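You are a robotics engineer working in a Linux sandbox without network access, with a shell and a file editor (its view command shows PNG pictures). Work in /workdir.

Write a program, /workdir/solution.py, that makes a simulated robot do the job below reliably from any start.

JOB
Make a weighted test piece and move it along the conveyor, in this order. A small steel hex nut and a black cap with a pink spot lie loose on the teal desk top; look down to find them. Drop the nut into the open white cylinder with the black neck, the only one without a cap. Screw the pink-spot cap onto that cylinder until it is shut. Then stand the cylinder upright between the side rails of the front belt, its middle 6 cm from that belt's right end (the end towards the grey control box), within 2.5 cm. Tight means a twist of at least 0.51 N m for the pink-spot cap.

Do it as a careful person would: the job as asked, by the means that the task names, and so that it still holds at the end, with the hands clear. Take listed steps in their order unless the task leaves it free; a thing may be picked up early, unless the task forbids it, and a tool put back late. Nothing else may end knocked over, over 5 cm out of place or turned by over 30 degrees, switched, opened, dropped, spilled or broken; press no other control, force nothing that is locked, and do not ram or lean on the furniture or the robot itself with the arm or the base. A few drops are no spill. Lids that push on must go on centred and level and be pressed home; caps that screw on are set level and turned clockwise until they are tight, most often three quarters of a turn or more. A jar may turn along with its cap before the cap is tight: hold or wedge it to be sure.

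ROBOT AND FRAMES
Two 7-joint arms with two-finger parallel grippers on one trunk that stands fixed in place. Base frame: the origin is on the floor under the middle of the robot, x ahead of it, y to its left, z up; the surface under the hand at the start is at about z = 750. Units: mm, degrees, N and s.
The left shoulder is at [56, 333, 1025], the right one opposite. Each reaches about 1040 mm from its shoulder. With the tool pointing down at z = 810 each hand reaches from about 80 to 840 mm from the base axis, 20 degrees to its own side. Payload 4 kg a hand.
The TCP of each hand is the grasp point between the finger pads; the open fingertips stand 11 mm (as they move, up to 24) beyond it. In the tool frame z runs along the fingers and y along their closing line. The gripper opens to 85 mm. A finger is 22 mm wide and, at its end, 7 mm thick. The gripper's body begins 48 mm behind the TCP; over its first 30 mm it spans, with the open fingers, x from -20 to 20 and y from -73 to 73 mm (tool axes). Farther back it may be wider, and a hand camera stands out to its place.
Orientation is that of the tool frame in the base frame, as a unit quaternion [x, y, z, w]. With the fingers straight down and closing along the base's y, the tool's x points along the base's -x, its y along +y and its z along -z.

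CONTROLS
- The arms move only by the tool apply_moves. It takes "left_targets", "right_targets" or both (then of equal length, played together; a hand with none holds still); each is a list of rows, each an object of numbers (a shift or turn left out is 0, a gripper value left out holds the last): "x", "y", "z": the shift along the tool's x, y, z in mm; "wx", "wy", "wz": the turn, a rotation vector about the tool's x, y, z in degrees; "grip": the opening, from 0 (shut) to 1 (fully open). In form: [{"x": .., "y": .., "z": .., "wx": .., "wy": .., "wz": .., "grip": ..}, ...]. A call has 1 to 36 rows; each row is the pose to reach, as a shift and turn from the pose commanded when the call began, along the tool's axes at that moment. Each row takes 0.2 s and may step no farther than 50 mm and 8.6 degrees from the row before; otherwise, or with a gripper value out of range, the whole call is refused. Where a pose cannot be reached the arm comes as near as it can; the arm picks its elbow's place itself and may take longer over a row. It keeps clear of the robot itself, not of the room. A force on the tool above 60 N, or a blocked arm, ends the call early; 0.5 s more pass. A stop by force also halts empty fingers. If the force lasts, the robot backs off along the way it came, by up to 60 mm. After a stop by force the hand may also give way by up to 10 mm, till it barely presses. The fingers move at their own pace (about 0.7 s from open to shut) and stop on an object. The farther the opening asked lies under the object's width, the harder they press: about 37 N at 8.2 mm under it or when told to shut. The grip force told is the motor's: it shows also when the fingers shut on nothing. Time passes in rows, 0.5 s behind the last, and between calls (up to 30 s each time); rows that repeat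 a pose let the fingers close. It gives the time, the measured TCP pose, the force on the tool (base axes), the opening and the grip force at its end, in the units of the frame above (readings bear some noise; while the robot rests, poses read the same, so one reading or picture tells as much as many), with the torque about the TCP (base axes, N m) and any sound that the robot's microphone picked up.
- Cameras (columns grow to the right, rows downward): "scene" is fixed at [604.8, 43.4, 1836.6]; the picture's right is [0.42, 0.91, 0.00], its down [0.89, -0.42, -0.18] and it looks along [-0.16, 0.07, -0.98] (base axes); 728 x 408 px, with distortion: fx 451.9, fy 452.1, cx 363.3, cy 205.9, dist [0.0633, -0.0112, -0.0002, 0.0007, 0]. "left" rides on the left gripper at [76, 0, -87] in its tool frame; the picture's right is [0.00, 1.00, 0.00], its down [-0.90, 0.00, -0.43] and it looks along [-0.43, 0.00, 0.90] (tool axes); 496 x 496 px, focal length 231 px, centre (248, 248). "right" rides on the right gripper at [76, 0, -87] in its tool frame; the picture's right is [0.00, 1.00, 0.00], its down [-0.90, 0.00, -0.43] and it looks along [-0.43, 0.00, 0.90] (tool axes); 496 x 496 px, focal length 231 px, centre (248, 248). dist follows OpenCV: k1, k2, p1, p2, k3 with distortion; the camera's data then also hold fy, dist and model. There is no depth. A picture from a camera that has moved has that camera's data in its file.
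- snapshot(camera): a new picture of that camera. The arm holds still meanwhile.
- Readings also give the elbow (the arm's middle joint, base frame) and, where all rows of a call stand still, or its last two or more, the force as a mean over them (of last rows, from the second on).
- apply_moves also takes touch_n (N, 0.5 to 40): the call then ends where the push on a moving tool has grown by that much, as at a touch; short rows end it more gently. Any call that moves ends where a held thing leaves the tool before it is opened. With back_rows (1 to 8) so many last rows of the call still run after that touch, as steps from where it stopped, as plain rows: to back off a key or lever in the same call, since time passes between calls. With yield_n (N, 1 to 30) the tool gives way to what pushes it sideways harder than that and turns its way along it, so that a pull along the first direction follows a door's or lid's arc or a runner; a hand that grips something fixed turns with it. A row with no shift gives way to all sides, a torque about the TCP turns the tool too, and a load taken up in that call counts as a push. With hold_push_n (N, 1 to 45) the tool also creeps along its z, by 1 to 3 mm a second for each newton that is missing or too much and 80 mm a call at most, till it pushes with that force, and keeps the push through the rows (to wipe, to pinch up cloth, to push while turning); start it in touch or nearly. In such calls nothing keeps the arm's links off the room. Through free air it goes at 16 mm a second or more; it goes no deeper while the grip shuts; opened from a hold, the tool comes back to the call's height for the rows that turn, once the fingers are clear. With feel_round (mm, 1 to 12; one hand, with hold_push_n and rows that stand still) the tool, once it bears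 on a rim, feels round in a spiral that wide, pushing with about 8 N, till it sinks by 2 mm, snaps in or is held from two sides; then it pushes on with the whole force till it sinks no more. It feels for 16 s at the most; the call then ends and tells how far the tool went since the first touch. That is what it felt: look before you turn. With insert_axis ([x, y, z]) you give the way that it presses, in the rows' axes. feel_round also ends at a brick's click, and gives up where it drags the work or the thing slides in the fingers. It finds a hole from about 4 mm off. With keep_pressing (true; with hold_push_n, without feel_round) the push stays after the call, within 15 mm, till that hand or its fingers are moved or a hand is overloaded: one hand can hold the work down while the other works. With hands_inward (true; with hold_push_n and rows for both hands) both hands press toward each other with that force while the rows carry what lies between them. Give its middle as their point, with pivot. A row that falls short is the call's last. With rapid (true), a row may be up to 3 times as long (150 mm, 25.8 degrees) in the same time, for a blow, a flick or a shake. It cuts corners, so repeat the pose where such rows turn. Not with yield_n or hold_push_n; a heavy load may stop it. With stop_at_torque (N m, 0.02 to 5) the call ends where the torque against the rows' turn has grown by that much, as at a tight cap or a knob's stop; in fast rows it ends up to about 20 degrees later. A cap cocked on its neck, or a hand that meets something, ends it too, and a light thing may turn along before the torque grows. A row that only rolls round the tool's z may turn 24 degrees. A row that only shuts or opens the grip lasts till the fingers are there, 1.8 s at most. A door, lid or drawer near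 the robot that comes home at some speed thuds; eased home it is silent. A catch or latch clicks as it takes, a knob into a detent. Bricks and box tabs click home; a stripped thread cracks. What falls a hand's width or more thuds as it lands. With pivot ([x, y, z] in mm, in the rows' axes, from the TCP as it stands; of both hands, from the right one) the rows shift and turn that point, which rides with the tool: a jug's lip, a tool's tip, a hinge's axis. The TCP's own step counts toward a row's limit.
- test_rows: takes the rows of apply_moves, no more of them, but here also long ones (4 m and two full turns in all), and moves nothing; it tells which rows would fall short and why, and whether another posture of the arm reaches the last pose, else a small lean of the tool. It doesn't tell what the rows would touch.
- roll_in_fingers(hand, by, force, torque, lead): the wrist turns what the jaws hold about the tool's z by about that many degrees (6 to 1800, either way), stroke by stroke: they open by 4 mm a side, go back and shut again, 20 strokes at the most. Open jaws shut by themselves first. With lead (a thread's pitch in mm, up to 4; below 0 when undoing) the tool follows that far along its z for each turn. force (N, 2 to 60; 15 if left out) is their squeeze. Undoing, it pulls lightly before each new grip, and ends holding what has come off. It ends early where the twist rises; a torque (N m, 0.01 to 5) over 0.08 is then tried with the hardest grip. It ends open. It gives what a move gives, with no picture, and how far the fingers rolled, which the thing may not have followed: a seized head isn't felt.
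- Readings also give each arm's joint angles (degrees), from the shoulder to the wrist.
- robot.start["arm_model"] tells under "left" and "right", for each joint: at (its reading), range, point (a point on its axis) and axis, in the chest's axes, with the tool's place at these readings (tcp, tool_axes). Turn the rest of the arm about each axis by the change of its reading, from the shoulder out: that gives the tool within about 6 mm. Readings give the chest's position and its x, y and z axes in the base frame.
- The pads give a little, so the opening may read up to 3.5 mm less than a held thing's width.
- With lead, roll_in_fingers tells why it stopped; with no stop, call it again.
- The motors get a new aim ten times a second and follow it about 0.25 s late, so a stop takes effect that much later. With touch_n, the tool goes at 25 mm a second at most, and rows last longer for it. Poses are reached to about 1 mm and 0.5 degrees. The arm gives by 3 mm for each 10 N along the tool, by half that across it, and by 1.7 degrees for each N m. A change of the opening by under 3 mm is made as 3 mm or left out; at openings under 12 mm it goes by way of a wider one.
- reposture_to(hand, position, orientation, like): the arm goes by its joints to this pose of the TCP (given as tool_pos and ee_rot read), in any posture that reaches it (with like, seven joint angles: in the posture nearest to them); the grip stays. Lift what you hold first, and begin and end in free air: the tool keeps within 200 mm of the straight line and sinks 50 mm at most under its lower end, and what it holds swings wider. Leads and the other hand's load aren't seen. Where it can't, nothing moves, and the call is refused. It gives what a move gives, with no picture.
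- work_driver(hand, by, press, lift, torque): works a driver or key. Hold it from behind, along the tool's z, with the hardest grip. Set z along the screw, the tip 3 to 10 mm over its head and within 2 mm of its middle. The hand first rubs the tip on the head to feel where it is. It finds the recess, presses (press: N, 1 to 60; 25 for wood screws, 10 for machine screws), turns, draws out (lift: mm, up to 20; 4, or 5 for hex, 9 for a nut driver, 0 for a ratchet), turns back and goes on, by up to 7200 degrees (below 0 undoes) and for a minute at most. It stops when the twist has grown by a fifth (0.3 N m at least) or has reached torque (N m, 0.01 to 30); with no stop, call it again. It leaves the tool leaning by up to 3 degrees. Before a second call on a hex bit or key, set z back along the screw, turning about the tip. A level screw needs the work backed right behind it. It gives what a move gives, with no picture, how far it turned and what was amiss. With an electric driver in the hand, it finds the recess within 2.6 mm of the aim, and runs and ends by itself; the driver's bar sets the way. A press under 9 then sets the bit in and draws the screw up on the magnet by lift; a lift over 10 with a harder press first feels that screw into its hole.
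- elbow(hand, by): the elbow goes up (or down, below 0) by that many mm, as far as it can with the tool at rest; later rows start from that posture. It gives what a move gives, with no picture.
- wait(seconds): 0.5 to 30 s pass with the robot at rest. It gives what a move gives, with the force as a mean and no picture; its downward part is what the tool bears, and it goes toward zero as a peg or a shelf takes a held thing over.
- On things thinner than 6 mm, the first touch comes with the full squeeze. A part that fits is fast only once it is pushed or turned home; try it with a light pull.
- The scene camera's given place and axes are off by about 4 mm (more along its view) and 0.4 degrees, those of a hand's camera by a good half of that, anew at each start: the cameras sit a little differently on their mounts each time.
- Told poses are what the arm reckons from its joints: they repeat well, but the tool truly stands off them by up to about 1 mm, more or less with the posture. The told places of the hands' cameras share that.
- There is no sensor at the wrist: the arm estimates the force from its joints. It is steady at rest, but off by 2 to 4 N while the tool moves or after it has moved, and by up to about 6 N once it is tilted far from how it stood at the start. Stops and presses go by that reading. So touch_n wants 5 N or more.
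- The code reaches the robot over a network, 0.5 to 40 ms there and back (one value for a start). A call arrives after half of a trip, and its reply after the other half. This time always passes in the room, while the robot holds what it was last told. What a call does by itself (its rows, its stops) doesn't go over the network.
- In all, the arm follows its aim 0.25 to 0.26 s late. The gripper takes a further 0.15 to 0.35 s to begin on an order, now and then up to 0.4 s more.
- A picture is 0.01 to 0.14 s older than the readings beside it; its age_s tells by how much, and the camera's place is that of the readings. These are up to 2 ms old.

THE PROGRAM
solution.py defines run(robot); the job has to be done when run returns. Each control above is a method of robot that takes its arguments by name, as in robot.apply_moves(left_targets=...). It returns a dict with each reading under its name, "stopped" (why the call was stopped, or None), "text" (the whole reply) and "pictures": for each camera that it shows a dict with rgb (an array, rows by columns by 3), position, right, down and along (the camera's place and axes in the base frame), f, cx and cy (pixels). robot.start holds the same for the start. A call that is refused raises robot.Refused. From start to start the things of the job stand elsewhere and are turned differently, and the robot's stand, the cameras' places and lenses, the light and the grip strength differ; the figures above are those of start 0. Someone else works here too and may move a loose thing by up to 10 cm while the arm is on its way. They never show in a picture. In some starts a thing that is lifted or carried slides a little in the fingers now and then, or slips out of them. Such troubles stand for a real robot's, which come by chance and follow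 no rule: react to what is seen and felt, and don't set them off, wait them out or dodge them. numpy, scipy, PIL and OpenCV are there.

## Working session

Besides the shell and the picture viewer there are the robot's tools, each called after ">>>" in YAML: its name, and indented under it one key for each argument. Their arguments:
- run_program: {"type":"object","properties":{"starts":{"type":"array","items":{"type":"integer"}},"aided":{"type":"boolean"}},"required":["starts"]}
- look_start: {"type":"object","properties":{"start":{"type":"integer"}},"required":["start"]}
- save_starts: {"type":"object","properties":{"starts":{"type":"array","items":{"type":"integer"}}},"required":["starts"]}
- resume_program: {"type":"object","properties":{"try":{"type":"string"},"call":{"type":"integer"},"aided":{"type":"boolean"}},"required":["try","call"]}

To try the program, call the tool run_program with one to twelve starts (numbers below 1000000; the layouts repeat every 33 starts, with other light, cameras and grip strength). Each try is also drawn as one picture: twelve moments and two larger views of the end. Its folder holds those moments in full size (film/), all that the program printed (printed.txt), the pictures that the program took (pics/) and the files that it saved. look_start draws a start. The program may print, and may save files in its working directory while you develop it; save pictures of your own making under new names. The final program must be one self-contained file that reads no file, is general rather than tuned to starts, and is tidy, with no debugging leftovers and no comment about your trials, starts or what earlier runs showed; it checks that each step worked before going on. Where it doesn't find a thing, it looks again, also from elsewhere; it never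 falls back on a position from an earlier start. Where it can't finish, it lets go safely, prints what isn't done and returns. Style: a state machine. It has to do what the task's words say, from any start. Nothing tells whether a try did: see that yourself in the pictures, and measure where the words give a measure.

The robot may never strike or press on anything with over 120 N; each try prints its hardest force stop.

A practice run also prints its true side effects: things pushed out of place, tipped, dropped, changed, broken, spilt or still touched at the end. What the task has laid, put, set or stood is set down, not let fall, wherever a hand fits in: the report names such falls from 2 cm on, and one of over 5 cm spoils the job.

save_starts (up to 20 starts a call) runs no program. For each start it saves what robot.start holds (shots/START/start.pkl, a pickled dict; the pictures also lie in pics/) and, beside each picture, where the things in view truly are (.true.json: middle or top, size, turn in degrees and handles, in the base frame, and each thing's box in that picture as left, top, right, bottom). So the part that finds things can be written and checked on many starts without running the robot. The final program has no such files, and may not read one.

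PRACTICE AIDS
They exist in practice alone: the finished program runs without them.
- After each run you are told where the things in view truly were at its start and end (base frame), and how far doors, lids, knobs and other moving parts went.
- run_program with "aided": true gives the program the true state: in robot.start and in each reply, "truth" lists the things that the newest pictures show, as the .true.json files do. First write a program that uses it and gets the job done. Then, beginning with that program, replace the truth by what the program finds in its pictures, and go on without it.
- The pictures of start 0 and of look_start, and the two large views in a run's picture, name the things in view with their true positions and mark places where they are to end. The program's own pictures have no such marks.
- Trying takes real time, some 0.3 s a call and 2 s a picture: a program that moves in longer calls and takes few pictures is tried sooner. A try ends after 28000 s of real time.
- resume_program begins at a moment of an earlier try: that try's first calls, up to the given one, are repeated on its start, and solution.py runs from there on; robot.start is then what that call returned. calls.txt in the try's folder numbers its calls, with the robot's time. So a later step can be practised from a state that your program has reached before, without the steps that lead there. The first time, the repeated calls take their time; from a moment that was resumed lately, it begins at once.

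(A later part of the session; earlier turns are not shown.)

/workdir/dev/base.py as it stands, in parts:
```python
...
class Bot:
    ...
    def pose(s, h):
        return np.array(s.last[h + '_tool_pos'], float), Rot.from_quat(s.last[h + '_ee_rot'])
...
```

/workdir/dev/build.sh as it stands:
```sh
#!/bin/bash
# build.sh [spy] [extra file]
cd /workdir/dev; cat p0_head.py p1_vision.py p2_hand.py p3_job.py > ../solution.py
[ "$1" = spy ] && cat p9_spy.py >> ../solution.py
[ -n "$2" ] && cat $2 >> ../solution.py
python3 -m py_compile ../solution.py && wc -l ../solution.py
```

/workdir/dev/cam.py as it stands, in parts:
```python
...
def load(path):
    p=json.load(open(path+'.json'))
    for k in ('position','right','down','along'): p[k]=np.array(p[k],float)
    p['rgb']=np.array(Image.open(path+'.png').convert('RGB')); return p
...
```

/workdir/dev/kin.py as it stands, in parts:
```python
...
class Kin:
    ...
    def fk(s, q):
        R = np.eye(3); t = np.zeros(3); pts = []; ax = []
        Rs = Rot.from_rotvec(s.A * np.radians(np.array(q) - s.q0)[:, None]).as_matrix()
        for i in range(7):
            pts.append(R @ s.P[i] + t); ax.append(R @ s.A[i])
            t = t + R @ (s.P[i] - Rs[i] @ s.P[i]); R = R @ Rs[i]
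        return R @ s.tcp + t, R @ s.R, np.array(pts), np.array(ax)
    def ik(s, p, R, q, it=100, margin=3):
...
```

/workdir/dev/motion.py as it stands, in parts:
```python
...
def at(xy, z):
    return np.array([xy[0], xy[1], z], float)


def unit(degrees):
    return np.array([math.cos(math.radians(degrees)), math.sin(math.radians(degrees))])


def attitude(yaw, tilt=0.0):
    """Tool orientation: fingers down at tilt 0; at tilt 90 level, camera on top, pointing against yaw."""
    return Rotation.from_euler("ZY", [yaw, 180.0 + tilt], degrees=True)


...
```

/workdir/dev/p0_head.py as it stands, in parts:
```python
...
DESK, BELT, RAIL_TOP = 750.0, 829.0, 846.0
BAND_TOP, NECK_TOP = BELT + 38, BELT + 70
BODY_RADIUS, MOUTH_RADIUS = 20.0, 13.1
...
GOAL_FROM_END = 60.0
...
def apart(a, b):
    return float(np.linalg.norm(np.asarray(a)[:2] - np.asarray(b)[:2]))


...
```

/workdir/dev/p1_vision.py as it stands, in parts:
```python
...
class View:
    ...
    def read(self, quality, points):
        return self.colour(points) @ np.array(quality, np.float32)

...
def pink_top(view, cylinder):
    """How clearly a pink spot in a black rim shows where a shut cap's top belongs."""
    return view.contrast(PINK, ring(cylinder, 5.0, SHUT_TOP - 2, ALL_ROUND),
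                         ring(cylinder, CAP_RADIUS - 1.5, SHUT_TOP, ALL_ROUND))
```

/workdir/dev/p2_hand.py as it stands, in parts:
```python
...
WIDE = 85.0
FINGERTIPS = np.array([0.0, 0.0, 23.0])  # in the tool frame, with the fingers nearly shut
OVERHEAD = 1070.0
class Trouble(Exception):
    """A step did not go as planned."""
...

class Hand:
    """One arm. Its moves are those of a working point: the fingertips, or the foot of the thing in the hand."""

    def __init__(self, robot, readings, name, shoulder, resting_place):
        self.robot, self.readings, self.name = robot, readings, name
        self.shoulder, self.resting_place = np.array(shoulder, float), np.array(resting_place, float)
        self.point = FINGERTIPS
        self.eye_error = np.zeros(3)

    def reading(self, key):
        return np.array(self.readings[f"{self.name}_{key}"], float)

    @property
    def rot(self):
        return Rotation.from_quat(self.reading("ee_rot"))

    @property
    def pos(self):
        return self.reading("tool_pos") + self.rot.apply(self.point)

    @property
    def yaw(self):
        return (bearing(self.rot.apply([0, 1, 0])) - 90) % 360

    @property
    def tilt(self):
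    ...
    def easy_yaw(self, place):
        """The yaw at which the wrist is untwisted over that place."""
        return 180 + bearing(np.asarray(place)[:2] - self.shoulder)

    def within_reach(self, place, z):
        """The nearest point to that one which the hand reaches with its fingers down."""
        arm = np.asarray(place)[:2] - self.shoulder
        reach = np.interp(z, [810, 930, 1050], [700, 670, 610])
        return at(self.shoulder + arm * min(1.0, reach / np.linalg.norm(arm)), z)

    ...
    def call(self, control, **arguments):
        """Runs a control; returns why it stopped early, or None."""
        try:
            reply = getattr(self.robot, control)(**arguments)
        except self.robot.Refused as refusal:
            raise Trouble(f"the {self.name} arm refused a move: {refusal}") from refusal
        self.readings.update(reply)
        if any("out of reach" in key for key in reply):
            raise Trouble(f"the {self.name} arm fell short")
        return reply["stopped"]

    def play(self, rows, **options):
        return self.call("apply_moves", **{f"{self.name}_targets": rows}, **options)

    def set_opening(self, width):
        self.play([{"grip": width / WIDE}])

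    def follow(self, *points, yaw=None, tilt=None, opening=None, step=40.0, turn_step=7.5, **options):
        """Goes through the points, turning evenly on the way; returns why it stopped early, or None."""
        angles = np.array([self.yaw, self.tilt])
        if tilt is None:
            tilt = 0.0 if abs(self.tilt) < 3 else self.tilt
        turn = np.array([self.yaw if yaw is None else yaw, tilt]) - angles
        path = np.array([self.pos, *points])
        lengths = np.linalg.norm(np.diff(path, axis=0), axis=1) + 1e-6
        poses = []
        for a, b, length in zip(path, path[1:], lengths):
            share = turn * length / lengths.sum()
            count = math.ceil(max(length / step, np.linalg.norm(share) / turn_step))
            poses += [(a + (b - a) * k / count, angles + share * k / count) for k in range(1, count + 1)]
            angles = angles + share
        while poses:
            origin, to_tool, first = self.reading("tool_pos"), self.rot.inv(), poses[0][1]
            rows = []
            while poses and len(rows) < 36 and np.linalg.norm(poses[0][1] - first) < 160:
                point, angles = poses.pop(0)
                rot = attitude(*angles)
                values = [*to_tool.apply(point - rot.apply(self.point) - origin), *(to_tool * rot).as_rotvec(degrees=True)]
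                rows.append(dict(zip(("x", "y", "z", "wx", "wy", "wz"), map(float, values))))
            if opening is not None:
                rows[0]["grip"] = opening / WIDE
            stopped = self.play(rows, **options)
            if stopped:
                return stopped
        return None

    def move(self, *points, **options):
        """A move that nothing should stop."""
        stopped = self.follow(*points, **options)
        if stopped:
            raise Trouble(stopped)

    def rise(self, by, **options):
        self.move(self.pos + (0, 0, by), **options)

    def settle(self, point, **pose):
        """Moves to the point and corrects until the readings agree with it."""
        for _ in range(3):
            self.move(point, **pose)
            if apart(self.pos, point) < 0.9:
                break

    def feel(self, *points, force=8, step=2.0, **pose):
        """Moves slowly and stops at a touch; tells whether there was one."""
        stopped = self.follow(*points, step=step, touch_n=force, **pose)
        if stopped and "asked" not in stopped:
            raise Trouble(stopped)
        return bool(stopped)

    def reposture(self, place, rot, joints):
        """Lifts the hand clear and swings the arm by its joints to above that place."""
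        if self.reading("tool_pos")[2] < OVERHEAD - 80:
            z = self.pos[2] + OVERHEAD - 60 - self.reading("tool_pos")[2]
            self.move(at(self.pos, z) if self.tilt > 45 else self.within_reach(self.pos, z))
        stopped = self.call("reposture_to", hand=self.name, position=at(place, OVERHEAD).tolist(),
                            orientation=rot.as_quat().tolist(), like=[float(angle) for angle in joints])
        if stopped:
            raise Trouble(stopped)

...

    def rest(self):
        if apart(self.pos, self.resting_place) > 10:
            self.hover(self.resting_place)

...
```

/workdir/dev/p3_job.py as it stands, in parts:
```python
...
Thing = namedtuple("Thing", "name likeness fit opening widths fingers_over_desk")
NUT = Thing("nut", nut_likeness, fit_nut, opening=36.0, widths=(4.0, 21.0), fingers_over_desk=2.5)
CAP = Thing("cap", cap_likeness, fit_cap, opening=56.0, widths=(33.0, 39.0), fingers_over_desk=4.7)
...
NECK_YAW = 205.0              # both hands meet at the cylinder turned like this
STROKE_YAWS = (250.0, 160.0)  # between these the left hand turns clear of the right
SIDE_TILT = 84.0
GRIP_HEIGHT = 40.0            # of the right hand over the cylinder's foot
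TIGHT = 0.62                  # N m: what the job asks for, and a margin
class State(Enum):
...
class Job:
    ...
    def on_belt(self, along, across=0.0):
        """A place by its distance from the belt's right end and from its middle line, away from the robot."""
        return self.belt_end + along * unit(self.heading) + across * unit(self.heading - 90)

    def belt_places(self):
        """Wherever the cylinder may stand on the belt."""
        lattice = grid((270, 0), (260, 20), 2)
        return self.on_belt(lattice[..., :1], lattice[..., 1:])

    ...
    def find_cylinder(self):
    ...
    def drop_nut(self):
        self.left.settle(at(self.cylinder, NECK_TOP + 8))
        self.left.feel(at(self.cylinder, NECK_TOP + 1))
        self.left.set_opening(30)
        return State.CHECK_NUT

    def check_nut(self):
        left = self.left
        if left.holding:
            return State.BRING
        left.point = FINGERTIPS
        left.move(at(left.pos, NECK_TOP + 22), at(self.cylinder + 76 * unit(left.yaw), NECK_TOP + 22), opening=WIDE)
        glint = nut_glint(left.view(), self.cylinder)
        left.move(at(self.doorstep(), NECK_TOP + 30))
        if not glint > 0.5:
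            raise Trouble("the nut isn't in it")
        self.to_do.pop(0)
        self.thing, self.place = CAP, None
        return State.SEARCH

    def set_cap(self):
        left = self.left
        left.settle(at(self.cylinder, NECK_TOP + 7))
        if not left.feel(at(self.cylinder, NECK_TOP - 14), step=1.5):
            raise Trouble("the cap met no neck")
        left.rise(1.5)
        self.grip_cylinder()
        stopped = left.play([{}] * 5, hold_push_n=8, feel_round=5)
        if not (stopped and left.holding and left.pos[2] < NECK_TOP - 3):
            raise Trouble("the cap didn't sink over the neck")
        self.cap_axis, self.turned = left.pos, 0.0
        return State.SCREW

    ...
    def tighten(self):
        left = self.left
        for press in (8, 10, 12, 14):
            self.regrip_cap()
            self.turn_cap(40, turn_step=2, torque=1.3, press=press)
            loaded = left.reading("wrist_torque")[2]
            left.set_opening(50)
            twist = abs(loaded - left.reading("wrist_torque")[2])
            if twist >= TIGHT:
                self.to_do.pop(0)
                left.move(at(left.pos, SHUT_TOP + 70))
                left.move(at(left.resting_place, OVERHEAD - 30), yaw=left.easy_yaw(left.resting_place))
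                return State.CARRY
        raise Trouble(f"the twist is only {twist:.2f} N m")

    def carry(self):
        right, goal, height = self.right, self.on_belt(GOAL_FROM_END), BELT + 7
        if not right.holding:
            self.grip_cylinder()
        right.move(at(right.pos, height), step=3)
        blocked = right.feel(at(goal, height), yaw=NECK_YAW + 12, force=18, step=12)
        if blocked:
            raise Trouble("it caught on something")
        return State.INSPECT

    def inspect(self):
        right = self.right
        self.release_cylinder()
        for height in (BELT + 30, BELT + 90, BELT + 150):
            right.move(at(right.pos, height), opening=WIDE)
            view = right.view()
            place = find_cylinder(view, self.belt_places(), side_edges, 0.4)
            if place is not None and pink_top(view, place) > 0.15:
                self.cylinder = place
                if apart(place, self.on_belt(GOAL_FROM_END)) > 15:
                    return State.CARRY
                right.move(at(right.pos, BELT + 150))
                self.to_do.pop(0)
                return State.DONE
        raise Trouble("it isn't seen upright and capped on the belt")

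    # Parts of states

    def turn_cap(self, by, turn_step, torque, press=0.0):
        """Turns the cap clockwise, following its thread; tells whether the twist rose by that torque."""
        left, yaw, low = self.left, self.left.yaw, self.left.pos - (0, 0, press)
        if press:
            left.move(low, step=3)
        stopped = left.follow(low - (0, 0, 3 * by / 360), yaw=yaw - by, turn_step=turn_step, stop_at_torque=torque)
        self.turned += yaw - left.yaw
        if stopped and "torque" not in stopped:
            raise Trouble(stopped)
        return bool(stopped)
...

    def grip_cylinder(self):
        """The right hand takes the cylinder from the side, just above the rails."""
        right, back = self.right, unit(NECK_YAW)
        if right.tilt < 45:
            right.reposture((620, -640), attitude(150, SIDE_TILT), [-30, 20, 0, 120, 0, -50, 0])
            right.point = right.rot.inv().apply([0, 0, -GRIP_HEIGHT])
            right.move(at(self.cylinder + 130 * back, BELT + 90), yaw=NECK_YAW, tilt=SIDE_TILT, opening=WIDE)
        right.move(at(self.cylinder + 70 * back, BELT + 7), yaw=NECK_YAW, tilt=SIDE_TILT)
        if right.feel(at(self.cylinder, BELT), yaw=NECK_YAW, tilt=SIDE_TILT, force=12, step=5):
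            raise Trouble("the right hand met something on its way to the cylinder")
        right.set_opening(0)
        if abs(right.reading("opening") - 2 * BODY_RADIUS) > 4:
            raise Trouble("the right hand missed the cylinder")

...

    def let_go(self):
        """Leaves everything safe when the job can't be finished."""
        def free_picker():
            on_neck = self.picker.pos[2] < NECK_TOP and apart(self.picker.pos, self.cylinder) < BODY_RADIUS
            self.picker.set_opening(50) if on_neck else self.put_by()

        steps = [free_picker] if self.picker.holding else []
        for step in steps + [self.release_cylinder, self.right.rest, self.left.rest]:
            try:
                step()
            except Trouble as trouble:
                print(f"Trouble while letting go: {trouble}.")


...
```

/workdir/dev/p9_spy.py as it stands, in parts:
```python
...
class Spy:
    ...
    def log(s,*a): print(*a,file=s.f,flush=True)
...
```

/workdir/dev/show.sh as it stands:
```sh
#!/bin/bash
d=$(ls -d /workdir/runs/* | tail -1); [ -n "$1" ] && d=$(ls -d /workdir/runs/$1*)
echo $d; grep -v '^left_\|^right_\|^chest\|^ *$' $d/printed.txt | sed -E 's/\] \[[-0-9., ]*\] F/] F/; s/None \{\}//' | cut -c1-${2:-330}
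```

>>> run_program:
  starts: [20]
  aided: true

```text
start 20: the program ran to its end; ended at 164 s after 102 calls; force stops 0; side effects: none; picture: runs/014_start20/film.png
truly, at the start (base frame, mm): nut middle [411.0, -468.0, 754.0], turned -96.0 degrees; pink-topped cylinder middle [599.0, 239.0, 864.0], turned -90.0 degrees; front belt right end top [598.0, -180.0, 829.0], turned -90.0 degrees; pink-spot cap middle [420.0, -120.0, 756.0], turned -90.0 degrees; front drive wheel middle [591.0, -216.0, 801.0], turned to 0.0 degrees (shut 0.0, open 360.0); sensor lead middle [584.0, -228.0, 759.0]; speed table note middle [519.0, -321.0, 751.0], its own corners [[467.0, -271.0, 750.0], [466.0, -371.0, 750.0], [571.0, -371.0, 750.0], [572.0, -271.0, 750.0]], 100% lying open; control lead middle [679.0, -237.0, 788.0]; front belt selector middle [496.0, -422.0, 802.0], turned to 0.0 degrees (shut -45.0, open 45.0); power switch middle [559.0, -410.0, 796.0], turned to 11.0 degrees (shut -11.0, open 11.0); pin note middle [612.0, -311.0, 750.0], its own corners [[587.0, -270.0, 750.0], [606.0, -358.0, 750.0], [636.0, -351.0, 750.0], [617.0, -263.0, 750.0]], 100% lying open
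truly, at the end (base frame, mm): nut middle [602.0, 253.0, 842.0], turned 39.0 degrees; pink-topped cylinder middle [603.0, 246.0, 864.0], turned -89.0 degrees; front belt right end top [598.0, -180.0, 829.0], turned -90.0 degrees; mode dial middle [496.0, -619.0, 802.0], turned to 0.0 degrees (shut 0.0, open 60.0); blue-spot cap middle [511.0, -717.0, 821.0], turned -90.0 degrees; speed dial middle [496.0, -554.0, 802.0], turned to 90.0 degrees (shut 0.0, open 180.0); emergency stop button middle [558.0, -621.0, 819.0], slid to 0.0 (shut 0.0, open 6.0); rear belt selector middle [496.0, -488.0, 802.0], turned to 0.0 degrees (shut -45.0, open 45.0); green-spot cap middle [511.0, -789.0, 821.0], turned -40.0 degrees; yellow-spot cap middle [579.0, -717.0, 821.0], turned 10.0 degrees; blue-topped cylinder middle [511.0, -717.0, 789.0], turned -90.0 degrees; reset button middle [559.0, -570.0, 794.0], slid to -0.0 (shut 0.0, open 3.0); jog button middle [559.0, -535.0, 794.0], slid to -0.0 (shut 0.0, open 3.0); front belt selector middle [496.0, -422.0, 802.0], turned to 0.0 degrees (shut -45.0, open 45.0); green-topped cylinder middle [511.0, -789.0, 789.0], turned -40.0 degrees; yellow-topped cylinder middle [579.0, -717.0, 789.0], turned 10.0 degrees
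truly, parts that move: front drive wheel turns from 0 (shut) to 360 (open) degrees: 0 at the start, 0 to 0 on the way, 0 at the end; front belt selector turns from -45 (shut) to 45 (open) degrees: 0 at the start, 0 to 0 on the way, 0 at the end; power switch turns from -11 (shut) to 11 (open) degrees: 11 at the start, 11 to 11 on the way, 11 at the end; front idler wheel turns from 0 (shut) to 360 (open) degrees: 0 at the start, 0 to 0 on the way, 0 at the end; rear belt selector turns from -45 (shut) to 45 (open) degrees: 0 at the start, 0 to 0 on the way, 0 at the end; jog button slides from 0 (shut) to 3 (open) mm: -0 at the start, -0 to -0 on the way, -0 at the end; rear drive wheel turns from 0 (shut) to 360 (open) degrees: 0 at the start, 0 to 0 on the way, 0 at the end; mode dial turns from 0 (shut) to 60 (open) degrees: 0 at the start, 0 to 0 on the way, 0 at the end
Trouble while setting the cap on the neck: the right arm fell short.
Trouble while taking the cap back: the right arm fell short.
Trouble while taking the cap back: the right arm fell short.
Trouble while taking the cap back: the right arm fell short.
Trouble while letting go: the right arm fell short.
Not done: screw the cap on; stand the cylinder at the belt's right end.
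```

```bash
cd /workdir && cat > dev/lg.py <<'E'
#!/usr/bin/env python3
# lg.py run from to [fields: q T] 
import sys,glob,re
d=sorted(glob.glob('/workdir/runs/'+sys.argv[1]+('' if 'start' in sys.argv[1] else '*')))[-1]; a,b=int(sys.argv[2]),int(sys.argv[3]); keep=sys.argv[4:] 
n=0;lastT=None
for l in open(d+'/log.txt'):
    l=l.rstrip(); m=re.match(r'#(\d+)',l)
    if m: n=int(m[1])
    if not a<=n<=b: continue
    if ' | ' in l or '| |' in l:
        p=l.split('|'); h=p[0]
        if 'q' not in keep: h=re.sub(r'q \[.*?\] ','',h)
        if 'Tz' not in keep: h=re.sub(r'Tz \S+ \S+ ','',h)
        T=' '.join(x for x in re.findall(r'\w+\[.*?\]',p[1]) if x[:3] in keep)
        l=h+(T if T!=lastT else '')+p[2][:130]; lastT=T
        l=l.replace(', ',',').replace('the force on the tool changed by as much as was asked','TOUCH').replace(' t0','').replace(' t-0','')
    print(l[:400])
E
chmod +x dev/lg.py; dev/lg.py 014 17 102 nut cap cyl; dev/lg.py 014 84 92 q
```

```text
#17 38.9 find_cylinder aL [584.9,221.2,928.8] y226 F [-2,0,0] o 85.3 0 nut[411,-468,754,-96,0] cap[420,-120,756,-90,0] cyl[599,239,864,-90,0]
#18 SNAP d06_find_cylinder_left
#19 40.2 find_cylinder aL [430.7,196.2,929.7] y226 F [0,-1,0] o 85.3 0 
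#20 SNAP d07_search_scene
#21 41.5 pick aL [431.3,195.4,986.5] y226 F [-1,0,0] o 85.3 0 
#22 45.8 pick rL [420.2,480.4,1047.0] y202 F [-1,-1,2] o 85.3 0 
#23 48.3 pick aR [410.0,-462.5,809.7] y160 F [2,0,2] o 85.3 0 
#24 SNAP d08_pick_right
#25 49.5 pick aR [412.5,-468.0,799.8] y144 F [1,-1,1] o 35.9 0 
#26 50.4 pick aR [412.9,-468.3,769.8] y144 F [1,0,1] o 35.9 0 
#27 SNAP d09_pick_right
#28 51.2 pick aR [412.7,-467.9,764.7] y144 F [1,0,1] o 35.9 0 
#29 53.4 pick aR [412.7,-468.2,749.9] y144 F [1,-2,2] o 35.9 0  stopped in row 9 (right hand): TOUCH; the commanded pose now lies on the row's li
#30 54.1 pick aR [412.4,-469.5,752.1] y144 F [0,-1,1] o 35.9 0 
#31 55.4 pick aR [412.4,-469.4,751.9] y144 F [1,-2,0] o 16.1 39 nut[410,-469,754,-96,0] cap[420,-120,756,-90,0] cyl[599,239,864,-90,0]
#32 56.5 pick aR [412.1,-468.6,770.6] y144 F [2,0,-2] o 16.1 39 nut[410,-468,775,-96,1] cap[420,-120,756,-90,0] cyl[599,239,864,-90,0]
#33 59.6 put_by aR [354.4,-20.8,768.6] y226 F [2,0,-1] o 16.1 40 nut[354,-23,772,-13,0] cap[420,-120,756,-90,0] cyl[599,239,864,-90,0]
#34 SNAP d10_put_by_right
#35 60.5 put_by aR [382.7,8.2,770.0] y226 F [1,-2,-1] o 16.1 39 nut[382,6,774,-14,0] cap[420,-120,756,-90,0] cyl[599,239,864,-90,0]
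#36 63.8 put_by aR [383.1,7.5,750.3] y226 F [3,-1,1] o 16.1 39 nut[383,6,754,-14,0] cap[420,-120,756,-90,0] cyl[599,239,864,-90,0] stopped in row 14 (right hand): TOUCH; the commanded pose now lies on the row's l
#37 64.5 put_by aR [383.0,7.5,751.3] y226 F [3,0,1] o 16.1 39 nut[383,6,755,-14,1] cap[420,-120,756,-90,0] cyl[599,239,864,-90,0]
#38 65.8 put_by aR [383.0,7.6,751.4] y226 F [3,0,2] o 36.4 0 nut[383,6,754,-14,0] cap[420,-120,756,-90,0] cyl[599,239,864,-90,0]
#39 66.9 put_by aR [382.4,7.9,811.8] y226 F [1,0,1] o 36.4 0 
#40 68.5 pick aR [383.1,8.4,987.1] y226 F [0,0,0] o 36.4 0 
#41 72.4 pick rR [399.7,-619.9,1047.0] y140 F [2,0,0] o 36.4 0 
#42 76.1 pick aL [382.5,8.4,809.2] y135 F [-2,-1,-1] o 85.3 0 
#43 SNAP d11_pick_left
#44 77.6 pick aL [383.3,4.1,801.0] y165 F [0,0,1] o 35.6 0 
#45 78.8 pick aL [384.5,4.3,769.7] y165 F [-1,0,0] o 35.6 0 
#46 SNAP d12_pick_left
#47 79.5 pick aL [384.1,5.8,764.5] y165 F [0,-1,0] o 35.6 0 
#48 81.8 pick aL [384.0,5.5,750.0] y165 F [-2,0,1] o 35.6 0  stopped in row 9 (left hand): TOUCH; the commanded pose now lies on the row's lin
#49 82.5 pick aL [385.4,4.9,751.9] y165 F [-2,-1,0] o 35.6 0 
#50 83.8 pick aL [385.4,4.9,751.8] y165 F [-2,-1,0] o 16.1 38 nut[383,5,754,-15,0] cap[420,-120,756,-90,0] cyl[599,239,864,-90,0]
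#51 84.9 pick aL [383.8,4.9,770.6] y165 F [-1,-1,0] o 16.1 38 nut[383,5,775,-15,0] cap[420,-120,756,-90,0] cyl[599,239,864,-90,0]
#52 86.6 bring aL [430.1,195.4,769.2] y205 F [-1,0,0] o 16.1 39 nut[429,195,773,25,0] cap[420,-120,756,-90,0] cyl[599,239,864,-90,0]
#53 87.9 bring aL [430.7,194.3,927.1] y205 F [0,-1,0] o 16.1 39 nut[429,194,931,25,1] cap[420,-120,756,-90,0] cyl[599,239,864,-90,0]
#54 89.4 bring aL [577.3,227.8,927.2] y205 F [-2,-1,0] o 16.1 39 nut[576,227,931,25,0] cap[420,-120,756,-90,0] cyl[599,239,864,-90,0]
#55 SNAP d13_bring_left
#56 90.1 drop_nut aL [599.8,236.5,907.1] y205 F [0,0,0] o 16.1 39 nut[598,236,911,25,0] cap[420,-120,756,-90,0] cyl[599,239,864,-90,0]
#57 90.8 drop_nut aL [599.8,238.8,907.0] y205 F [-2,0,0] o 16.1 39 nut[598,238,911,25,1] cap[420,-120,756,-90,0] cyl[599,239,864,-90,0]
#58 92.2 drop_nut aL [599.6,237.7,899.8] y205 F [-2,0,-1] o 16.1 39 nut[598,237,904,25,0] cap[420,-120,756,-90,0] cyl[599,239,864,-90,0]
#59 93.3 drop_nut aL [599.6,237.6,899.8] y205 F [-2,-1,-1] o 30.4 0 nut[602,253,842,39,53] cap[420,-120,756,-90,0] cyl[602,246,864,-89,0]
#60 94.9 check_nut aL [531.4,205.7,921.3] y205 F [-1,0,0] o 85.3 0 
#61 SNAP d14_check_nut_left
#62 96.0 check_nut aL [429.9,195.4,929.0] y205 F [0,0,0] o 85.3 0 
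#63 SNAP d15_search_scene
#64 99.6 pick aL [419.6,-119.0,810.7] y129 F [-1,0,0] o 85.3 0 
#65 SNAP d16_pick_left
#66 100.9 pick aL [420.5,-120.7,800.0] y128 F [-2,0,0] o 56.4 0 
#67 102.0 pick aL [421.3,-120.7,770.2] y128 F [-1,-1,0] o 56.4 0 
#68 SNAP d17_pick_left
#69 102.8 pick aL [420.1,-120.5,763.2] y128 F [-1,0,0] o 56.4 0 
#70 105.5 pick aL [420.5,-121.0,746.5] y128 F [-2,0,1] o 56.4 0  stopped in row 10 (left hand): TOUCH; the commanded pose now lies on the row's li
#71 106.2 pick aL [420.3,-121.1,751.1] y128 F [-1,0,-1] o 56.4 0 
#72 107.8 pick aL [420.4,-120.9,751.6] y128 F [-1,-1,-1] o 37.2 39 nut[602,253,842,39,53] cap[419,-119,756,-90,0] cyl[602,246,864,-89,0]
#73 108.9 pick aL [420.3,-121.2,769.7] y128 F [-1,-1,0] o 37.2 39 nut[602,253,842,39,53] cap[419,-120,776,-90,0] cyl[602,246,864,-89,0]
#74 111.8 bring aL [431.5,195.2,770.2] y205 F [-1,-1,0] o 37.2 39 nut[602,253,842,39,53] cap[430,194,777,-13,0] cyl[602,246,864,-89,0]
#75 113.2 bring aL [430.1,195.5,927.0] y205 F [-1,0,0] o 37.2 38 nut[602,253,842,39,53] cap[428,194,933,-13,0] cyl[602,246,864,-89,0]
#76 114.5 bring aL [577.4,227.1,925.8] y205 F [-1,-1,0] o 37.2 39 nut[602,253,842,39,53] cap[576,226,932,-13,0] cyl[602,246,864,-89,0]
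#77 SNAP d18_bring_left
#78 115.3 bring aL [580.4,234.8,927.7] y205 F [0,0,0] o 37.2 38 nut[602,253,842,39,53] cap[579,234,934,-13,0] cyl[602,246,864,-89,0]
#79 SNAP d19_bring_left
#80 116.1 set_cap aL [602.6,244.6,906.1] y205 F [-2,-2,0] o 37.2 39 nut[602,253,842,39,53] cap[601,244,913,-13,0] cyl[602,246,864,-89,0]
#81 118.7 set_cap aL [603.0,245.6,898.6] y205 F [-2,0,1] o 37.2 38 nut[602,253,842,39,53] cap[601,245,905,-13,0] cyl[603,246,864,-89,0] stopped in row 10 (left hand): TOUCH; the commanded pose now lies on the row's li
#82 119.4 set_cap aL [602.5,245.6,899.9] y205 F [-1,0,2] o 37.2 38 nut[602,253,842,39,53] cap[601,245,907,-13,1] cyl[603,246,864,-89,0]
#83 127.2 set_cap rR [639.5,-651.3,1067.6] y150 t84 F [3,0,-1] o 36.4 0 
#84 131.2 set_cap aR [586.3,-423.3,1001.1] y164 t84 F [2,2,0] o 85.3 0   {'right hand out of reach,approached as far as the arm can': 'row 6 (row 6: joint 4 at its end (1 is at the shoulder); short by
PRINT Trouble while setting the cap on the neck: the right arm fell short.
#85 132.7 take_cap_back aL [602.5,245.8,924.2] y205 F [0,-1,0] o 37.2 38 nut[602,253,842,39,53] cap[601,245,931,-13,0] cyl[603,246,864,-89,0]
#86 133.4 take_cap_back aR [586.6,-423.5,998.6] y164 t84 F [2,2,0] o 85.3 0 nut[602,253,842,39,53] cap[601,245,931,-13,1] cyl[603,246,864,-89,0]  {'right hand out of reach,approached as far as the arm can': 'row 1 (row 1: joint 4 at its end (1 is at the shoulder); short by
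PRINT Trouble while taking the cap back: the right arm fell short.
#87 134.1 take_cap_back aL [602.2,245.8,923.7] y205 F [0,0,0] o 37.2 38 nut[602,253,842,39,53] cap[600,245,930,-13,0] cyl[603,246,864,-89,0]
#88 134.8 take_cap_back aR [586.6,-423.1,995.9] y164 t84 F [2,0,1] o 85.3 0 nut[602,253,842,39,53] cap[601,245,930,-13,0] cyl[603,246,864,-89,0]  {'right hand out of reach,approached as far as the arm can': 'row 1 (row 1: joint 4 at its end (1 is at the shoulder); short by
PRINT Trouble while taking the cap back: the right arm fell short.
#89 135.6 take_cap_back aL [602.5,245.5,924.0] y205 F [-1,-1,0] o 37.2 39 nut[602,253,842,39,53] cap[601,245,931,-13,1] cyl[603,246,864,-89,0]
#90 136.3 take_cap_back aR [586.7,-422.4,993.8] y164 t84 F [2,1,2] o 85.3 0 nut[602,253,842,39,53] cap[601,245,930,-13,0] cyl[603,246,864,-89,0]  {'right hand out of reach,approached as far as the arm can': 'row 1 (row 1: joint 4 at its end (1 is at the shoulder); short by
PRINT Trouble while taking the cap back: the right arm fell short.
#91 138.8 let_go aL [432.8,202.7,769.8] y205 F [-1,0,0] o 37.2 38 nut[602,253,842,39,53] cap[431,202,776,-13,0] cyl[603,246,864,-89,0]
#92 141.3 let_go aL [355.0,-19.8,770.6] y130 F [-1,1,-1] o 37.2 39 nut[602,253,842,39,53] cap[354,-19,777,-88,0] cyl[603,246,864,-89,0]
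#93 SNAP d20_let_go_left
#94 142.2 let_go aL [380.0,-51.8,770.5] y130 F [-1,-1,0] o 37.2 38 nut[602,253,842,39,53] cap[379,-50,777,-87,0] cyl[603,246,864,-89,0]
#95 145.7 let_go aL [380.8,-51.6,749.9] y130 F [-2,0,0] o 37.2 39 nut[602,253,842,39,53] cap[380,-50,756,-87,0] cyl[603,246,864,-89,0] stopped in row 15 (left hand): TOUCH; the commanded pose now lies on the row's li
#96 146.4 let_go aL [380.9,-51.5,750.8] y130 F [-2,0,0] o 37.2 39 nut[602,253,842,39,53] cap[380,-50,757,-87,0] cyl[603,246,864,-89,0]
#97 147.5 let_go aL [380.9,-51.5,750.9] y130 F [-2,0,0] o 56.4 0 nut[602,253,842,39,53] cap[379,-50,756,-87,0] cyl[603,246,864,-89,0]
#98 148.4 let_go aL [381.8,-51.6,810.8] y130 F [-1,-2,-1] o 56.4 0 
#99 149.1 let_go aR [586.8,-422.1,992.7] y164 t84 F [0,2,1] o 85.3 0   {'right hand out of reach,approached as far as the arm can': 'row 1 (row 1: joint 4 at its end (1 is at the shoulder); short by
PRINT Trouble while letting go: the right arm fell short.
#100 159.5 let_go rR [400.0,-619.9,1046.8] y140 F [1,1,0] o 85.3 0 
#101 161.2 let_go aL [381.3,-50.8,987.8] y130 F [-1,-1,0] o 56.4 0 
#102 164.0 let_go rL [420.1,480.2,1047.2] y202 F [-1,0,1] o 56.4 0 
PRINT Not done: screw the cap on; stand the cylinder at the belt's right end.
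END [0.78062553 3.28599755 0.        ] [-0.55658674  0.54772745  0.        ] [ 598.76218918 -236.61015712] 91.0 [602.772542   245.38267964] 0.0 {'nut': [602.0, 253.0, 842.0, 39.0, 53], 'cyl': [603.0, 246.0, 864.0, -89.0, 0], 'goal': [598.0, -180.0, 829.0, -90.0, 0], 'cap': [379.0, -50.0, 756.0, -87.0, 0]}
#84 131.2 set_cap aR [586.3,-423.3,1001.1] y164 t84 F [2,2,0] o 85.3 0 q [-50,73,-86,145,-19,-107,72]   {'right hand out of reach,approached as far as the arm can': 'row 6 (row 6: joint 4 at its end (1 is at the shoulder); short by
PRINT Trouble while setting the cap on the neck: the right arm fell short.
#85 132.7 take_cap_back aL [602.5,245.8,924.2] y205 F [0,-1,0] o 37.2 38 q [14,37,10,72,-7,72,-29] 
#86 133.4 take_cap_back aR [586.6,-423.5,998.6] y164 t84 F [2,2,0] o 85.3 0 q [-50,73,-86,145,-18,-107,71]   {'right hand out of reach,approached as far as the arm can': 'row 1 (row 1: joint 4 at its end (1 is at the shoulder); short by
PRINT Trouble while taking the cap back: the right arm fell short.
#87 134.1 take_cap_back aL [602.2,245.8,923.7] y205 F [0,0,0] o 37.2 38 q [15,37,10,73,-6,71,-29] 
#88 134.8 take_cap_back aR [586.6,-423.1,995.9] y164 t84 F [2,0,1] o 85.3 0 q [-50,74,-86,145,-18,-107,72]   {'right hand out of reach,approached as far as the arm can': 'row 1 (row 1: joint 4 at its end (1 is at the shoulder); short by
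PRINT Trouble while taking the cap back: the right arm fell short.
#89 135.6 take_cap_back aL [602.5,245.5,924.0] y205 F [-1,-1,0] o 37.2 39 q [14,37,10,73,-7,71,-28] 
#90 136.3 take_cap_back aR [586.7,-422.4,993.8] y164 t84 F [2,1,2] o 85.3 0 q [-49,75,-86,145,-17,-108,73]   {'right hand out of reach,approached as far as the arm can': 'row 1 (row 1: joint 4 at its end (1 is at the shoulder); short by
PRINT Trouble while taking the cap back: the right arm fell short.
#91 138.8 let_go aL [432.8,202.7,769.8] y205 F [-1,0,0] o 37.2 38 q [24,34,7,116,-7,31,-37] 
#92 141.3 let_go aL [355.0,-19.8,770.6] y130 F [-1,1,-1] o 37.2 39 q [42,40,-12,103,12,39,-10] 
```

```bash
cd /workdir && for s in 3 5 7; do grep -E '^[0-9.]+ (apply|repos) r' runs/012_start$s/printed.txt | tail -n +3 | sed -E 's/ F .* q / /; s/\|.*//' | awk 'NR<5||NR>6&&NR<10||NR>10' | tr -d ',' ; echo; done
```

```text
15.8 repos r [620.4 -639.9 1099.9] [-31 25 -4 125 -2 -54 3] 
70.9 apply r [582.1 -393.4 1060.6] [-46 65 -86 145 -26 -106 65] 
75.1 apply r [539.0 259.0 874.5] [69 86 -24 35 -72 -95 61] 
78.4 apply r [600.0 289.5 869.2] [52 72 -18 80 -35 -69 31] 
135.4 apply r [598.3 70.5 875.7] [44 64 -17 109 -42 -88 16] 
139.3 apply r [598.0 -130.7 874.9] [36 64 -15 122 -53 -98 4] 
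142.5 apply r [598.5 -129.5 867.1] [36 65 -15 122 -53 -98 3] 
144.8 apply r [528.7 -118.5 880.2] [48 64 -13 128 -65 -99 -6] 
146.0 apply r [528.5 -117.6 990.1] [46 44 -16 132 -68 -92 10] 

14.5 repos r [620.2 -639.8 1099.8] [-31 25 -3 125 -2 -55 3] 
72.9 apply r [582.4 233.2 959.9] [44 59 -27 95 -36 -73 35] 
74.0 apply r [635.8 259.2 877.0] [44 71 -24 81 -30 -69 34] 
77.6 apply r [700.0 287.8 867.3] [43 76 -22 66 -29 -57 37] 
131.1 apply r [698.4 69.7 874.5] [33 67 -20 96 -32 -78 25] 
135.0 apply r [697.8 -129.8 874.8] [24 65 -18 109 -42 -89 17] 
137.1 apply r [698.1 -129.9 874.0] [24 65 -18 109 -42 -89 17] 
139.3 apply r [629.4 -117.4 879.7] [29 64 -21 117 -48 -98 13] 
140.5 apply r [629.0 -118.0 990.3] [27 48 -26 120 -53 -90 23] 

14.5 repos r [619.9 -640.1 1099.6] [-31 25 -4 126 -3 -55 3] 
83.8 apply r [533.2 183.3 961.0] [34 63 -47 109 -29 -91 43] 
84.9 apply r [586.4 210.9 875.6] [34 75 -40 96 -21 -86 41] 
89.0 apply r [649.4 238.5 869.5] [33 77 -40 83 -19 -74 44] 
144.4 apply r [647.7 20.4 875.9] [20 71 -38 110 -24 -95 34] 
148.4 apply r [649.0 -180.0 875.0] [13 68 -30 121 -35 -105 19] 
151.6 apply r [649.1 -180.2 867.9] [13 70 -30 121 -34 -105 19] 
153.8 apply r [579.3 -168.7 880.1] [25 67 -24 130 -47 -110 5] 
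155.7 apply r [579.0 -166.9 989.2] [28 45 -22 133 -54 -94 12] 
```

```bash
cd /workdir && cat > /tmp/t.py <<'E'
import sys; sys.path.insert(0,'dev')
from kin import *
from motion import attitude,unit,at
np.set_printoptions(precision=0,suppress=True,linewidth=200)
d=pickle.load(open('shots/0/start.pkl','rb')); K=Kin(d,'right')
def path(q,a,b,n=12):
    for k in range(1,n+1):
        v=np.array(a)+(np.array(b)-a)*k/n; q,e=K.ik(v[:3],attitude(v[3],84).as_matrix(),q,margin=0)
    return q,e
rest=np.array([-40,19,1,78,0,84,1.])
for like in ([35,50,-20,100,-30,-70,30],):
  for c in ([600,239],[600,339],[700,239],[700,339]):
    c=np.array(c,float); g=c+[-2,-419]
    for gy in (190,205,217):
        P=[[*(c+unit(205)*140),1000,205],[*(c+unit(205)*70),876,205],[*c,869,205],[*g,875,gy],[*(g+unit(gy)*85),880,gy],[*(g+unit(gy)*85),1010,gy]]
        q,e=K.ik(np.array(P[0][:3]),attitude(205,84).as_matrix(),like); o=[str(q.round().astype(int).tolist())] if gy==190 else []
        if gy==190:
            tr=np.array([K.fk(rest+(q-rest)*t)[0] for t in np.linspace(0,1,21)]); u=(tr[-1]-tr[0]); u/=np.linalg.norm(u); dv=tr-tr[0]; print(c,'dev',np.linalg.norm(dv-np.outer(dv@u,u),axis=1).max().round(),'zmin',tr[:,2].min().round(),'xmax',tr[:,0].max().round())
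        for i,(a,b) in enumerate(zip(P,P[1:])):
            q,e=path(q,a,b)
            if i>=2 or gy==190: o.append(f"{q[[3,5]]}{'X' if e>1 else ''}")
        print('  ',gy,*o,'wrist',K.fk(q)[2][5])
E
python3 /tmp/t.py
```

```text
[600. 239.] dev 300.0 zmin 983.0 xmax 738.0
   190 [51, 49, -28, 115, -45, -84, 29] [102. -84.] [ 89. -74.] [ 138. -109.] [ 145. -117.]X [ 145. -117.]X wrist [ 263. -209. 1034.]
   205 [ 137. -108.] [ 145. -114.]X [145. -79.]X wrist [ 294. -343. 1042.]
   217 [ 132. -103.] [ 141. -115.] [145. -95.]X wrist [ 289. -418. 1042.]
[600. 339.] dev 337.0 zmin 1000.0 xmax 776.0
   190 [57, 54, -28, 95, -49, -78, 40] [ 82. -75.] [ 68. -65.] [ 129. -101.] [ 141. -117.] [145. -99.]X wrist [ 213. -147. 1042.]
   205 [ 133. -101.] [ 145. -117.]X [ 145. -104.]X wrist [ 270. -227. 1041.]
   217 [131. -97.] [ 144. -114.] [145. -81.]X wrist [ 298. -315. 1041.]
[700. 239.] dev 271.0 zmin 986.0 xmax 765.0
   190 [42, 50, -24, 106, -35, -72, 30] [ 91. -72.] [ 76. -61.] [122. -89.] [ 137. -106.] [141. -84.] wrist [ 311. -249. 1042.]
   205 [120. -85.] [134. -99.] [138. -80.] wrist [ 342. -346. 1042.]
   217 [114. -80.] [125. -90.] [128. -78.] wrist [ 384. -417. 1042.]
[700. 339.] dev 305.0 zmin 1000.0 xmax 801.0
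   190 [50, 56, -24, 87, -43, -67, 41] [ 71. -63.] [ 52. -52.] [115. -85.] [ 129. -100.] [132. -82.] wrist [ 311. -149. 1042.]
   205 [116. -82.] [132. -97.] [135. -77.] wrist [ 342. -246. 1042.]
   217 [113. -77.] [126. -88.] [130. -73.] wrist [ 384. -317. 1042.]
```

```bash
cd /workdir && cat > /tmp/t.py <<'E'
import sys; sys.path.insert(0,'dev')
from kin import *
from motion import attitude,unit,at
np.set_printoptions(precision=0,suppress=True,linewidth=200)
d=pickle.load(open('shots/0/start.pkl','rb')); K=Kin(d,'right')
def path(q,a,b,n=12):
    for k in range(1,n+1):
        v=np.array(a)+(np.array(b)-a)*k/n; q,e=K.ik(v[:3],attitude(v[3],v[4]).as_matrix(),q,margin=0)
    return q,e
for tl,yw in ((60,222),(70,215),(70,225),(76,222)):
  print(tl,yw)
  for c in ([600,239],[600,339],[700,339]):
    c=np.array(c,float); g=c+[-2,-419]; u=unit(yw)
    P=[[*c,869,205,84],[*(c+u*70),910,yw,tl],[*c,872,yw,tl],[*g,872,yw,tl],[*(g+u*70),910,yw,tl],[*(g+u*70),990,yw,tl]]
    q,e=K.ik(np.array(P[0][:3]),attitude(205,84).as_matrix(),[43,75,-25,75,-29,-62,37]); o=[]
    for a,b in zip(P,P[1:]):
        q,e=path(q,a,b); o.append(f"{q[3:6].round().astype(int).tolist()}{'X' if e>1 else ''}")
    print('  ',c,*o)
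# transfer by two swings
rest=np.array([-40,19,1,78,0,84,1.])
for mid,yaw in (([740,-330,1070],180),([730,-200,1070],190)):
  qm,e=K.ik(np.array(mid),attitude(yaw,84).as_matrix(),[yaw-180,30,0,115,0,-55,0]); print(qm,e)
  for c in ([600,239],[600,339],[700,339]):
    q,e=K.ik(at(np.array(c)+unit(205)*140,1000),attitude(205,84).as_matrix(),[40,50,-20,100,-30,-70,30])
    for a,b in ((rest,qm),(qm,q)):
        tr=np.array([K.fk(a+(b-a)*t)[0] for t in np.linspace(0,1,21)]); u=(tr[-1]-tr[0]); u/=np.linalg.norm(u); dv=tr-tr[0]; print(c,'dev',np.linalg.norm(dv-np.outer(dv@u,u),axis=1).max().round(),'zmin',tr[:,2].min().round(),'dmin',np.linalg.norm(tr[:,:2]-c,axis=1).min().round(),end=' | ')
    print()
E
python3 /tmp/t.py
```

```text
60 222
   [600. 239.] [105, -32, -37] [91, -32, -32] [126, 29, -30] [133, 36, -25] [129, 37, -9]
   [600. 339.] [88, -49, -35] [72, -53, -29] [125, 7, -37] [135, 11, -37] [131, 10, -21]
   [700. 339.] [73, -53, -20] [53, -81, -9] [106, 0, -21] [117, 1, -21] [113, -4, -10]
70 215
   [600. 239.] [108, -30, -60] [94, -28, -53] [133, 34, -64] [143, 42, -66] [141, 47, -53]
   [600. 339.] [90, -40, -55] [74, -39, -47] [131, 14, -66] [144, 17, -71] [142, 17, -53]
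   [700. 339.] [77, -38, -41] [57, -42, -32] [113, 17, -47] [125, 18, -50] [124, 17, -38]
70 225
   [600. 239.] [111, -12, -52] [96, -11, -45] [126, 52, -52] [134, 63, -52] [132, 71, -47]
   [600. 339.] [94, -24, -46] [78, -23, -38] [127, 31, -54] [137, 37, -55] [135, 40, -43]
   [700. 339.] [80, -18, -32] [60, -21, -23] [107, 32, -32] [118, 35, -32] [117, 34, -22]
76 222
   [600. 239.] [112, -12, -64] [97, -10, -57] [129, 50, -72] [137, 61, -74] [137, 64, -67]
   [600. 339.] [95, -21, -57] [78, -20, -48] [129, 32, -72] [140, 38, -75] [140, 39, -63]
   [700. 339.] [81, -15, -43] [62, -15, -33] [110, 36, -51] [122, 40, -53] [122, 40, -45]
[ -0.  32.  -0. 120.   0. -56.  -0.] 0.01707212113418242
[600, 239] dev 147.0 zmin 994.0 dmin 586.0 | [600, 239] dev 88.0 zmin 1000.0 dmin 118.0 | 
[600, 339] dev 147.0 zmin 994.0 dmin 683.0 | [600, 339] dev 115.0 zmin 1000.0 dmin 119.0 | 
[700, 339] dev 147.0 zmin 994.0 dmin 670.0 | [700, 339] dev 95.0 zmin 1000.0 dmin 132.0 | 
[ 11.  33.  -0. 119.  -2. -56.   1.] 0.016764712750964278
[600, 239] dev 167.0 zmin 994.0 dmin 458.0 | [600, 239] dev 63.0 zmin 1000.0 dmin 115.0 | 
[600, 339] dev 167.0 zmin 994.0 dmin 554.0 | [600, 339] dev 86.0 zmin 1000.0 dmin 119.0 | 
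[700, 339] dev 167.0 zmin 994.0 dmin 540.0 | [700, 339] dev 68.0 zmin 1000.0 dmin 133.0 | 
```

```bash
cd /workdir && python3 - <<'E'
s=open('dev/p2_hand.py').read()
s=s.replace('''        self.readings.update(reply)
        if any("out of reach" in key for key in reply):
            raise Trouble(f"the {self.name} arm fell short")
        return reply["stopped"]
''','''        self.readings.update(reply)
        return reply
''').replace('''        """Runs a control; returns why it stopped early, or None."""
''','')
s=s.replace('''            stopped = self.play(rows, **options)
            if stopped:
                return stopped
''','''            reply = self.play(rows, **options)
            if reply["stopped"]:
                return reply["stopped"]
            if "out of reach" in reply["text"] and np.linalg.norm(self.pos - point) > 4:
                return f"the {self.name} arm fell short"
''')
s=s.replace('''    def settle(self, point, **pose):
        """Moves to the point and corrects until the readings agree with it."""
        for _ in range(3):
            self.move(point, **pose)
            if apart(self.pos, point) < 0.9:
                break
''','''    def settle(self, point, within=1.0, **pose):
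        """Moves to the point and corrects until the readings agree with it."""
        for attempt in range(6):
            self.move(point, **pose)
            if apart(self.pos, point) < within + 0.1 * attempt:
                break
''')
a=s.index("    def reposture("); b=s.index("    def rest(")
s=s[:a]+'''    def swing(self, tcp, rot, joints):
        """Swings the arm by its joints to that pose, in the posture nearest to the given one."""
        stopped = self.call("reposture_to", hand=self.name, position=[float(value) for value in tcp],
                            orientation=rot.as_quat().tolist(), like=[float(angle) for angle in joints])["stopped"]
        if stopped:
            raise Trouble(stopped)

    def hover(self, place):
        """Lifts the hand clear and holds it high over a place, fingers down and elbow up."""
        self.point, clear = FINGERTIPS, OVERHEAD - 80
        if self.sideways:
            self.follow(at(self.pos, clear))
            self.swing(*SIDE_GATE)
        elif self.pos[2] < clear - 10:
            self.move(self.within_reach(self.pos, clear))
        place = self.within_reach(place, OVERHEAD)
        yaw = self.easy_yaw(place)
        self.swing(place, attitude(yaw), [yaw - 180, 15, 0, 85, 0, 80, 0])

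'''+s[b:]
s=s.replace('''    @property
    def holding(self):''','''    @property
    def sideways(self):
        return self.tilt > 45

    @property
    def holding(self):''')
s=s.replace('''

class Hand:''','''

# The pose and posture through which the right hand changes between pointing down and pointing ahead.
SIDE_GATE = ((720, -330, OVERHEAD), attitude(180, 84), (0, 30, 0, 120, 0, -55, 0))


class Hand:''')
open('dev/p2_hand.py','w').write(s)

s=open('dev/p3_job.py').read()
s=s.replace('''SIDE_TILT = 84.0
GRIP_HEIGHT = 40.0 ''','''HOLD_POSE = {"yaw": NECK_YAW, "tilt": 84.0}  # of the right hand, low enough to fit under the left
CARRY_POSE = {"yaw": 225.0, "tilt": 70.0}    # of the right hand, within its reach all along the belt
GRIP_HEIGHT = 40.0 ''')
s=s.replace("fingers_over_desk=2.5","fingers_over_desk=3.0")
s=s.replace('''        self.left.settle(at(self.cylinder, NECK_TOP + 8))
        self.left.feel(at(self.cylinder, NECK_TOP + 1))
        self.left.set_opening(30)
''','''        left = self.left
        left.move(at(self.cylinder, NECK_TOP + 14))
        touched = left.feel(at(self.cylinder, NECK_TOP + 1))
        left.settle(at(self.cylinder, left.pos[2] + 2 * touched), within=0.6)
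        left.set_opening(30)
''')
s=s.replace('''        self.grip_cylinder()
        stopped = left.play([{}] * 5, hold_push_n=8, feel_round=5)
''','''        self.right.swing(*SIDE_GATE)
        self.right.swing(at(self.cylinder + 170 * unit(NECK_YAW), BELT + 160), attitude(**HOLD_POSE),
                         (40, 50, -20, 100, -30, -70, 30))
        self.grip_cylinder(HOLD_POSE)
        stopped = left.play([{}] * 5, hold_push_n=8, feel_round=5)["stopped"]
''')
a=s.index("    def carry(self):"); b=s.index("    # Parts of states")
s=s[:a]+'''    def inspect(self):
        right = self.right
        self.release_cylinder()
        for back, height in ((70, 35), (70, 100), (90, 160)):
            right.follow(at(self.cylinder + back * unit(CARRY_POSE["yaw"]), BELT + height), opening=WIDE, **CARRY_POSE)
            view = right.view()
            place = find_cylinder(view, self.belt_places(), side_edges, 0.4)
            if place is not None and pink_top(view, place) > 0.15:
                self.cylinder = place
                if apart(place, self.on_belt(GOAL_FROM_END)) > 12:
                    return State.CARRY
                right.follow(at(right.pos, BELT + 160))
                return State.DONE
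        raise Trouble("it isn't seen upright and capped on the belt")

    def carry(self):
        right = self.right
        self.grip_cylinder(CARRY_POSE)
        try:
            right.rise(7, step=3)
            if right.feel(at(self.on_belt(GOAL_FROM_END), right.pos[2]), force=18, step=12, **CARRY_POSE):
                raise Trouble("it caught on something")
        finally:
            self.cylinder = right.pos[:2]
        return State.INSPECT

'''+s[b:]
s=s.replace('''                return State.CARRY
        raise Trouble(f"the twist''','''                return State.INSPECT
        raise Trouble(f"the twist''')
a=s.index("    def grip_cylinder(self):"); b=s.index("    def let_go(self):")
s=s[:a]+'''    def grip_cylinder(self, pose):
        """The right hand takes the cylinder from the side, just above the rails."""
        right = self.right
        right.point = attitude(**pose).inv().apply([0, 0, -GRIP_HEIGHT])
        right.move(at(self.cylinder + 60 * unit(pose["yaw"]), BELT + 15), opening=WIDE, **pose)
        if right.feel(at(self.cylinder, BELT), force=12, step=5, **pose):
            raise Trouble("the right hand met something on its way to the cylinder")
        right.set_opening(0)
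        if abs(right.reading("opening") - 2 * BODY_RADIUS) > 4:
            raise Trouble("the right hand missed the cylinder")

    def release_cylinder(self):
        """The right hand stands the cylinder on the belt, if it holds it, and draws back from it."""
        right = self.right
        if right.sideways and right.holding:
            right.feel(at(right.pos, BELT - 5), force=7, step=1)
            right.set_opening(WIDE)
        if right.sideways and apart(right.pos, self.cylinder) < 45:
            right.follow(right.pos + at(50 * unit(right.yaw), 12), step=15)

'''+s[b:]
open('dev/p3_job.py','w').write(s)
E
dev/build.sh spy
```

```text
870 ../solution.py
```

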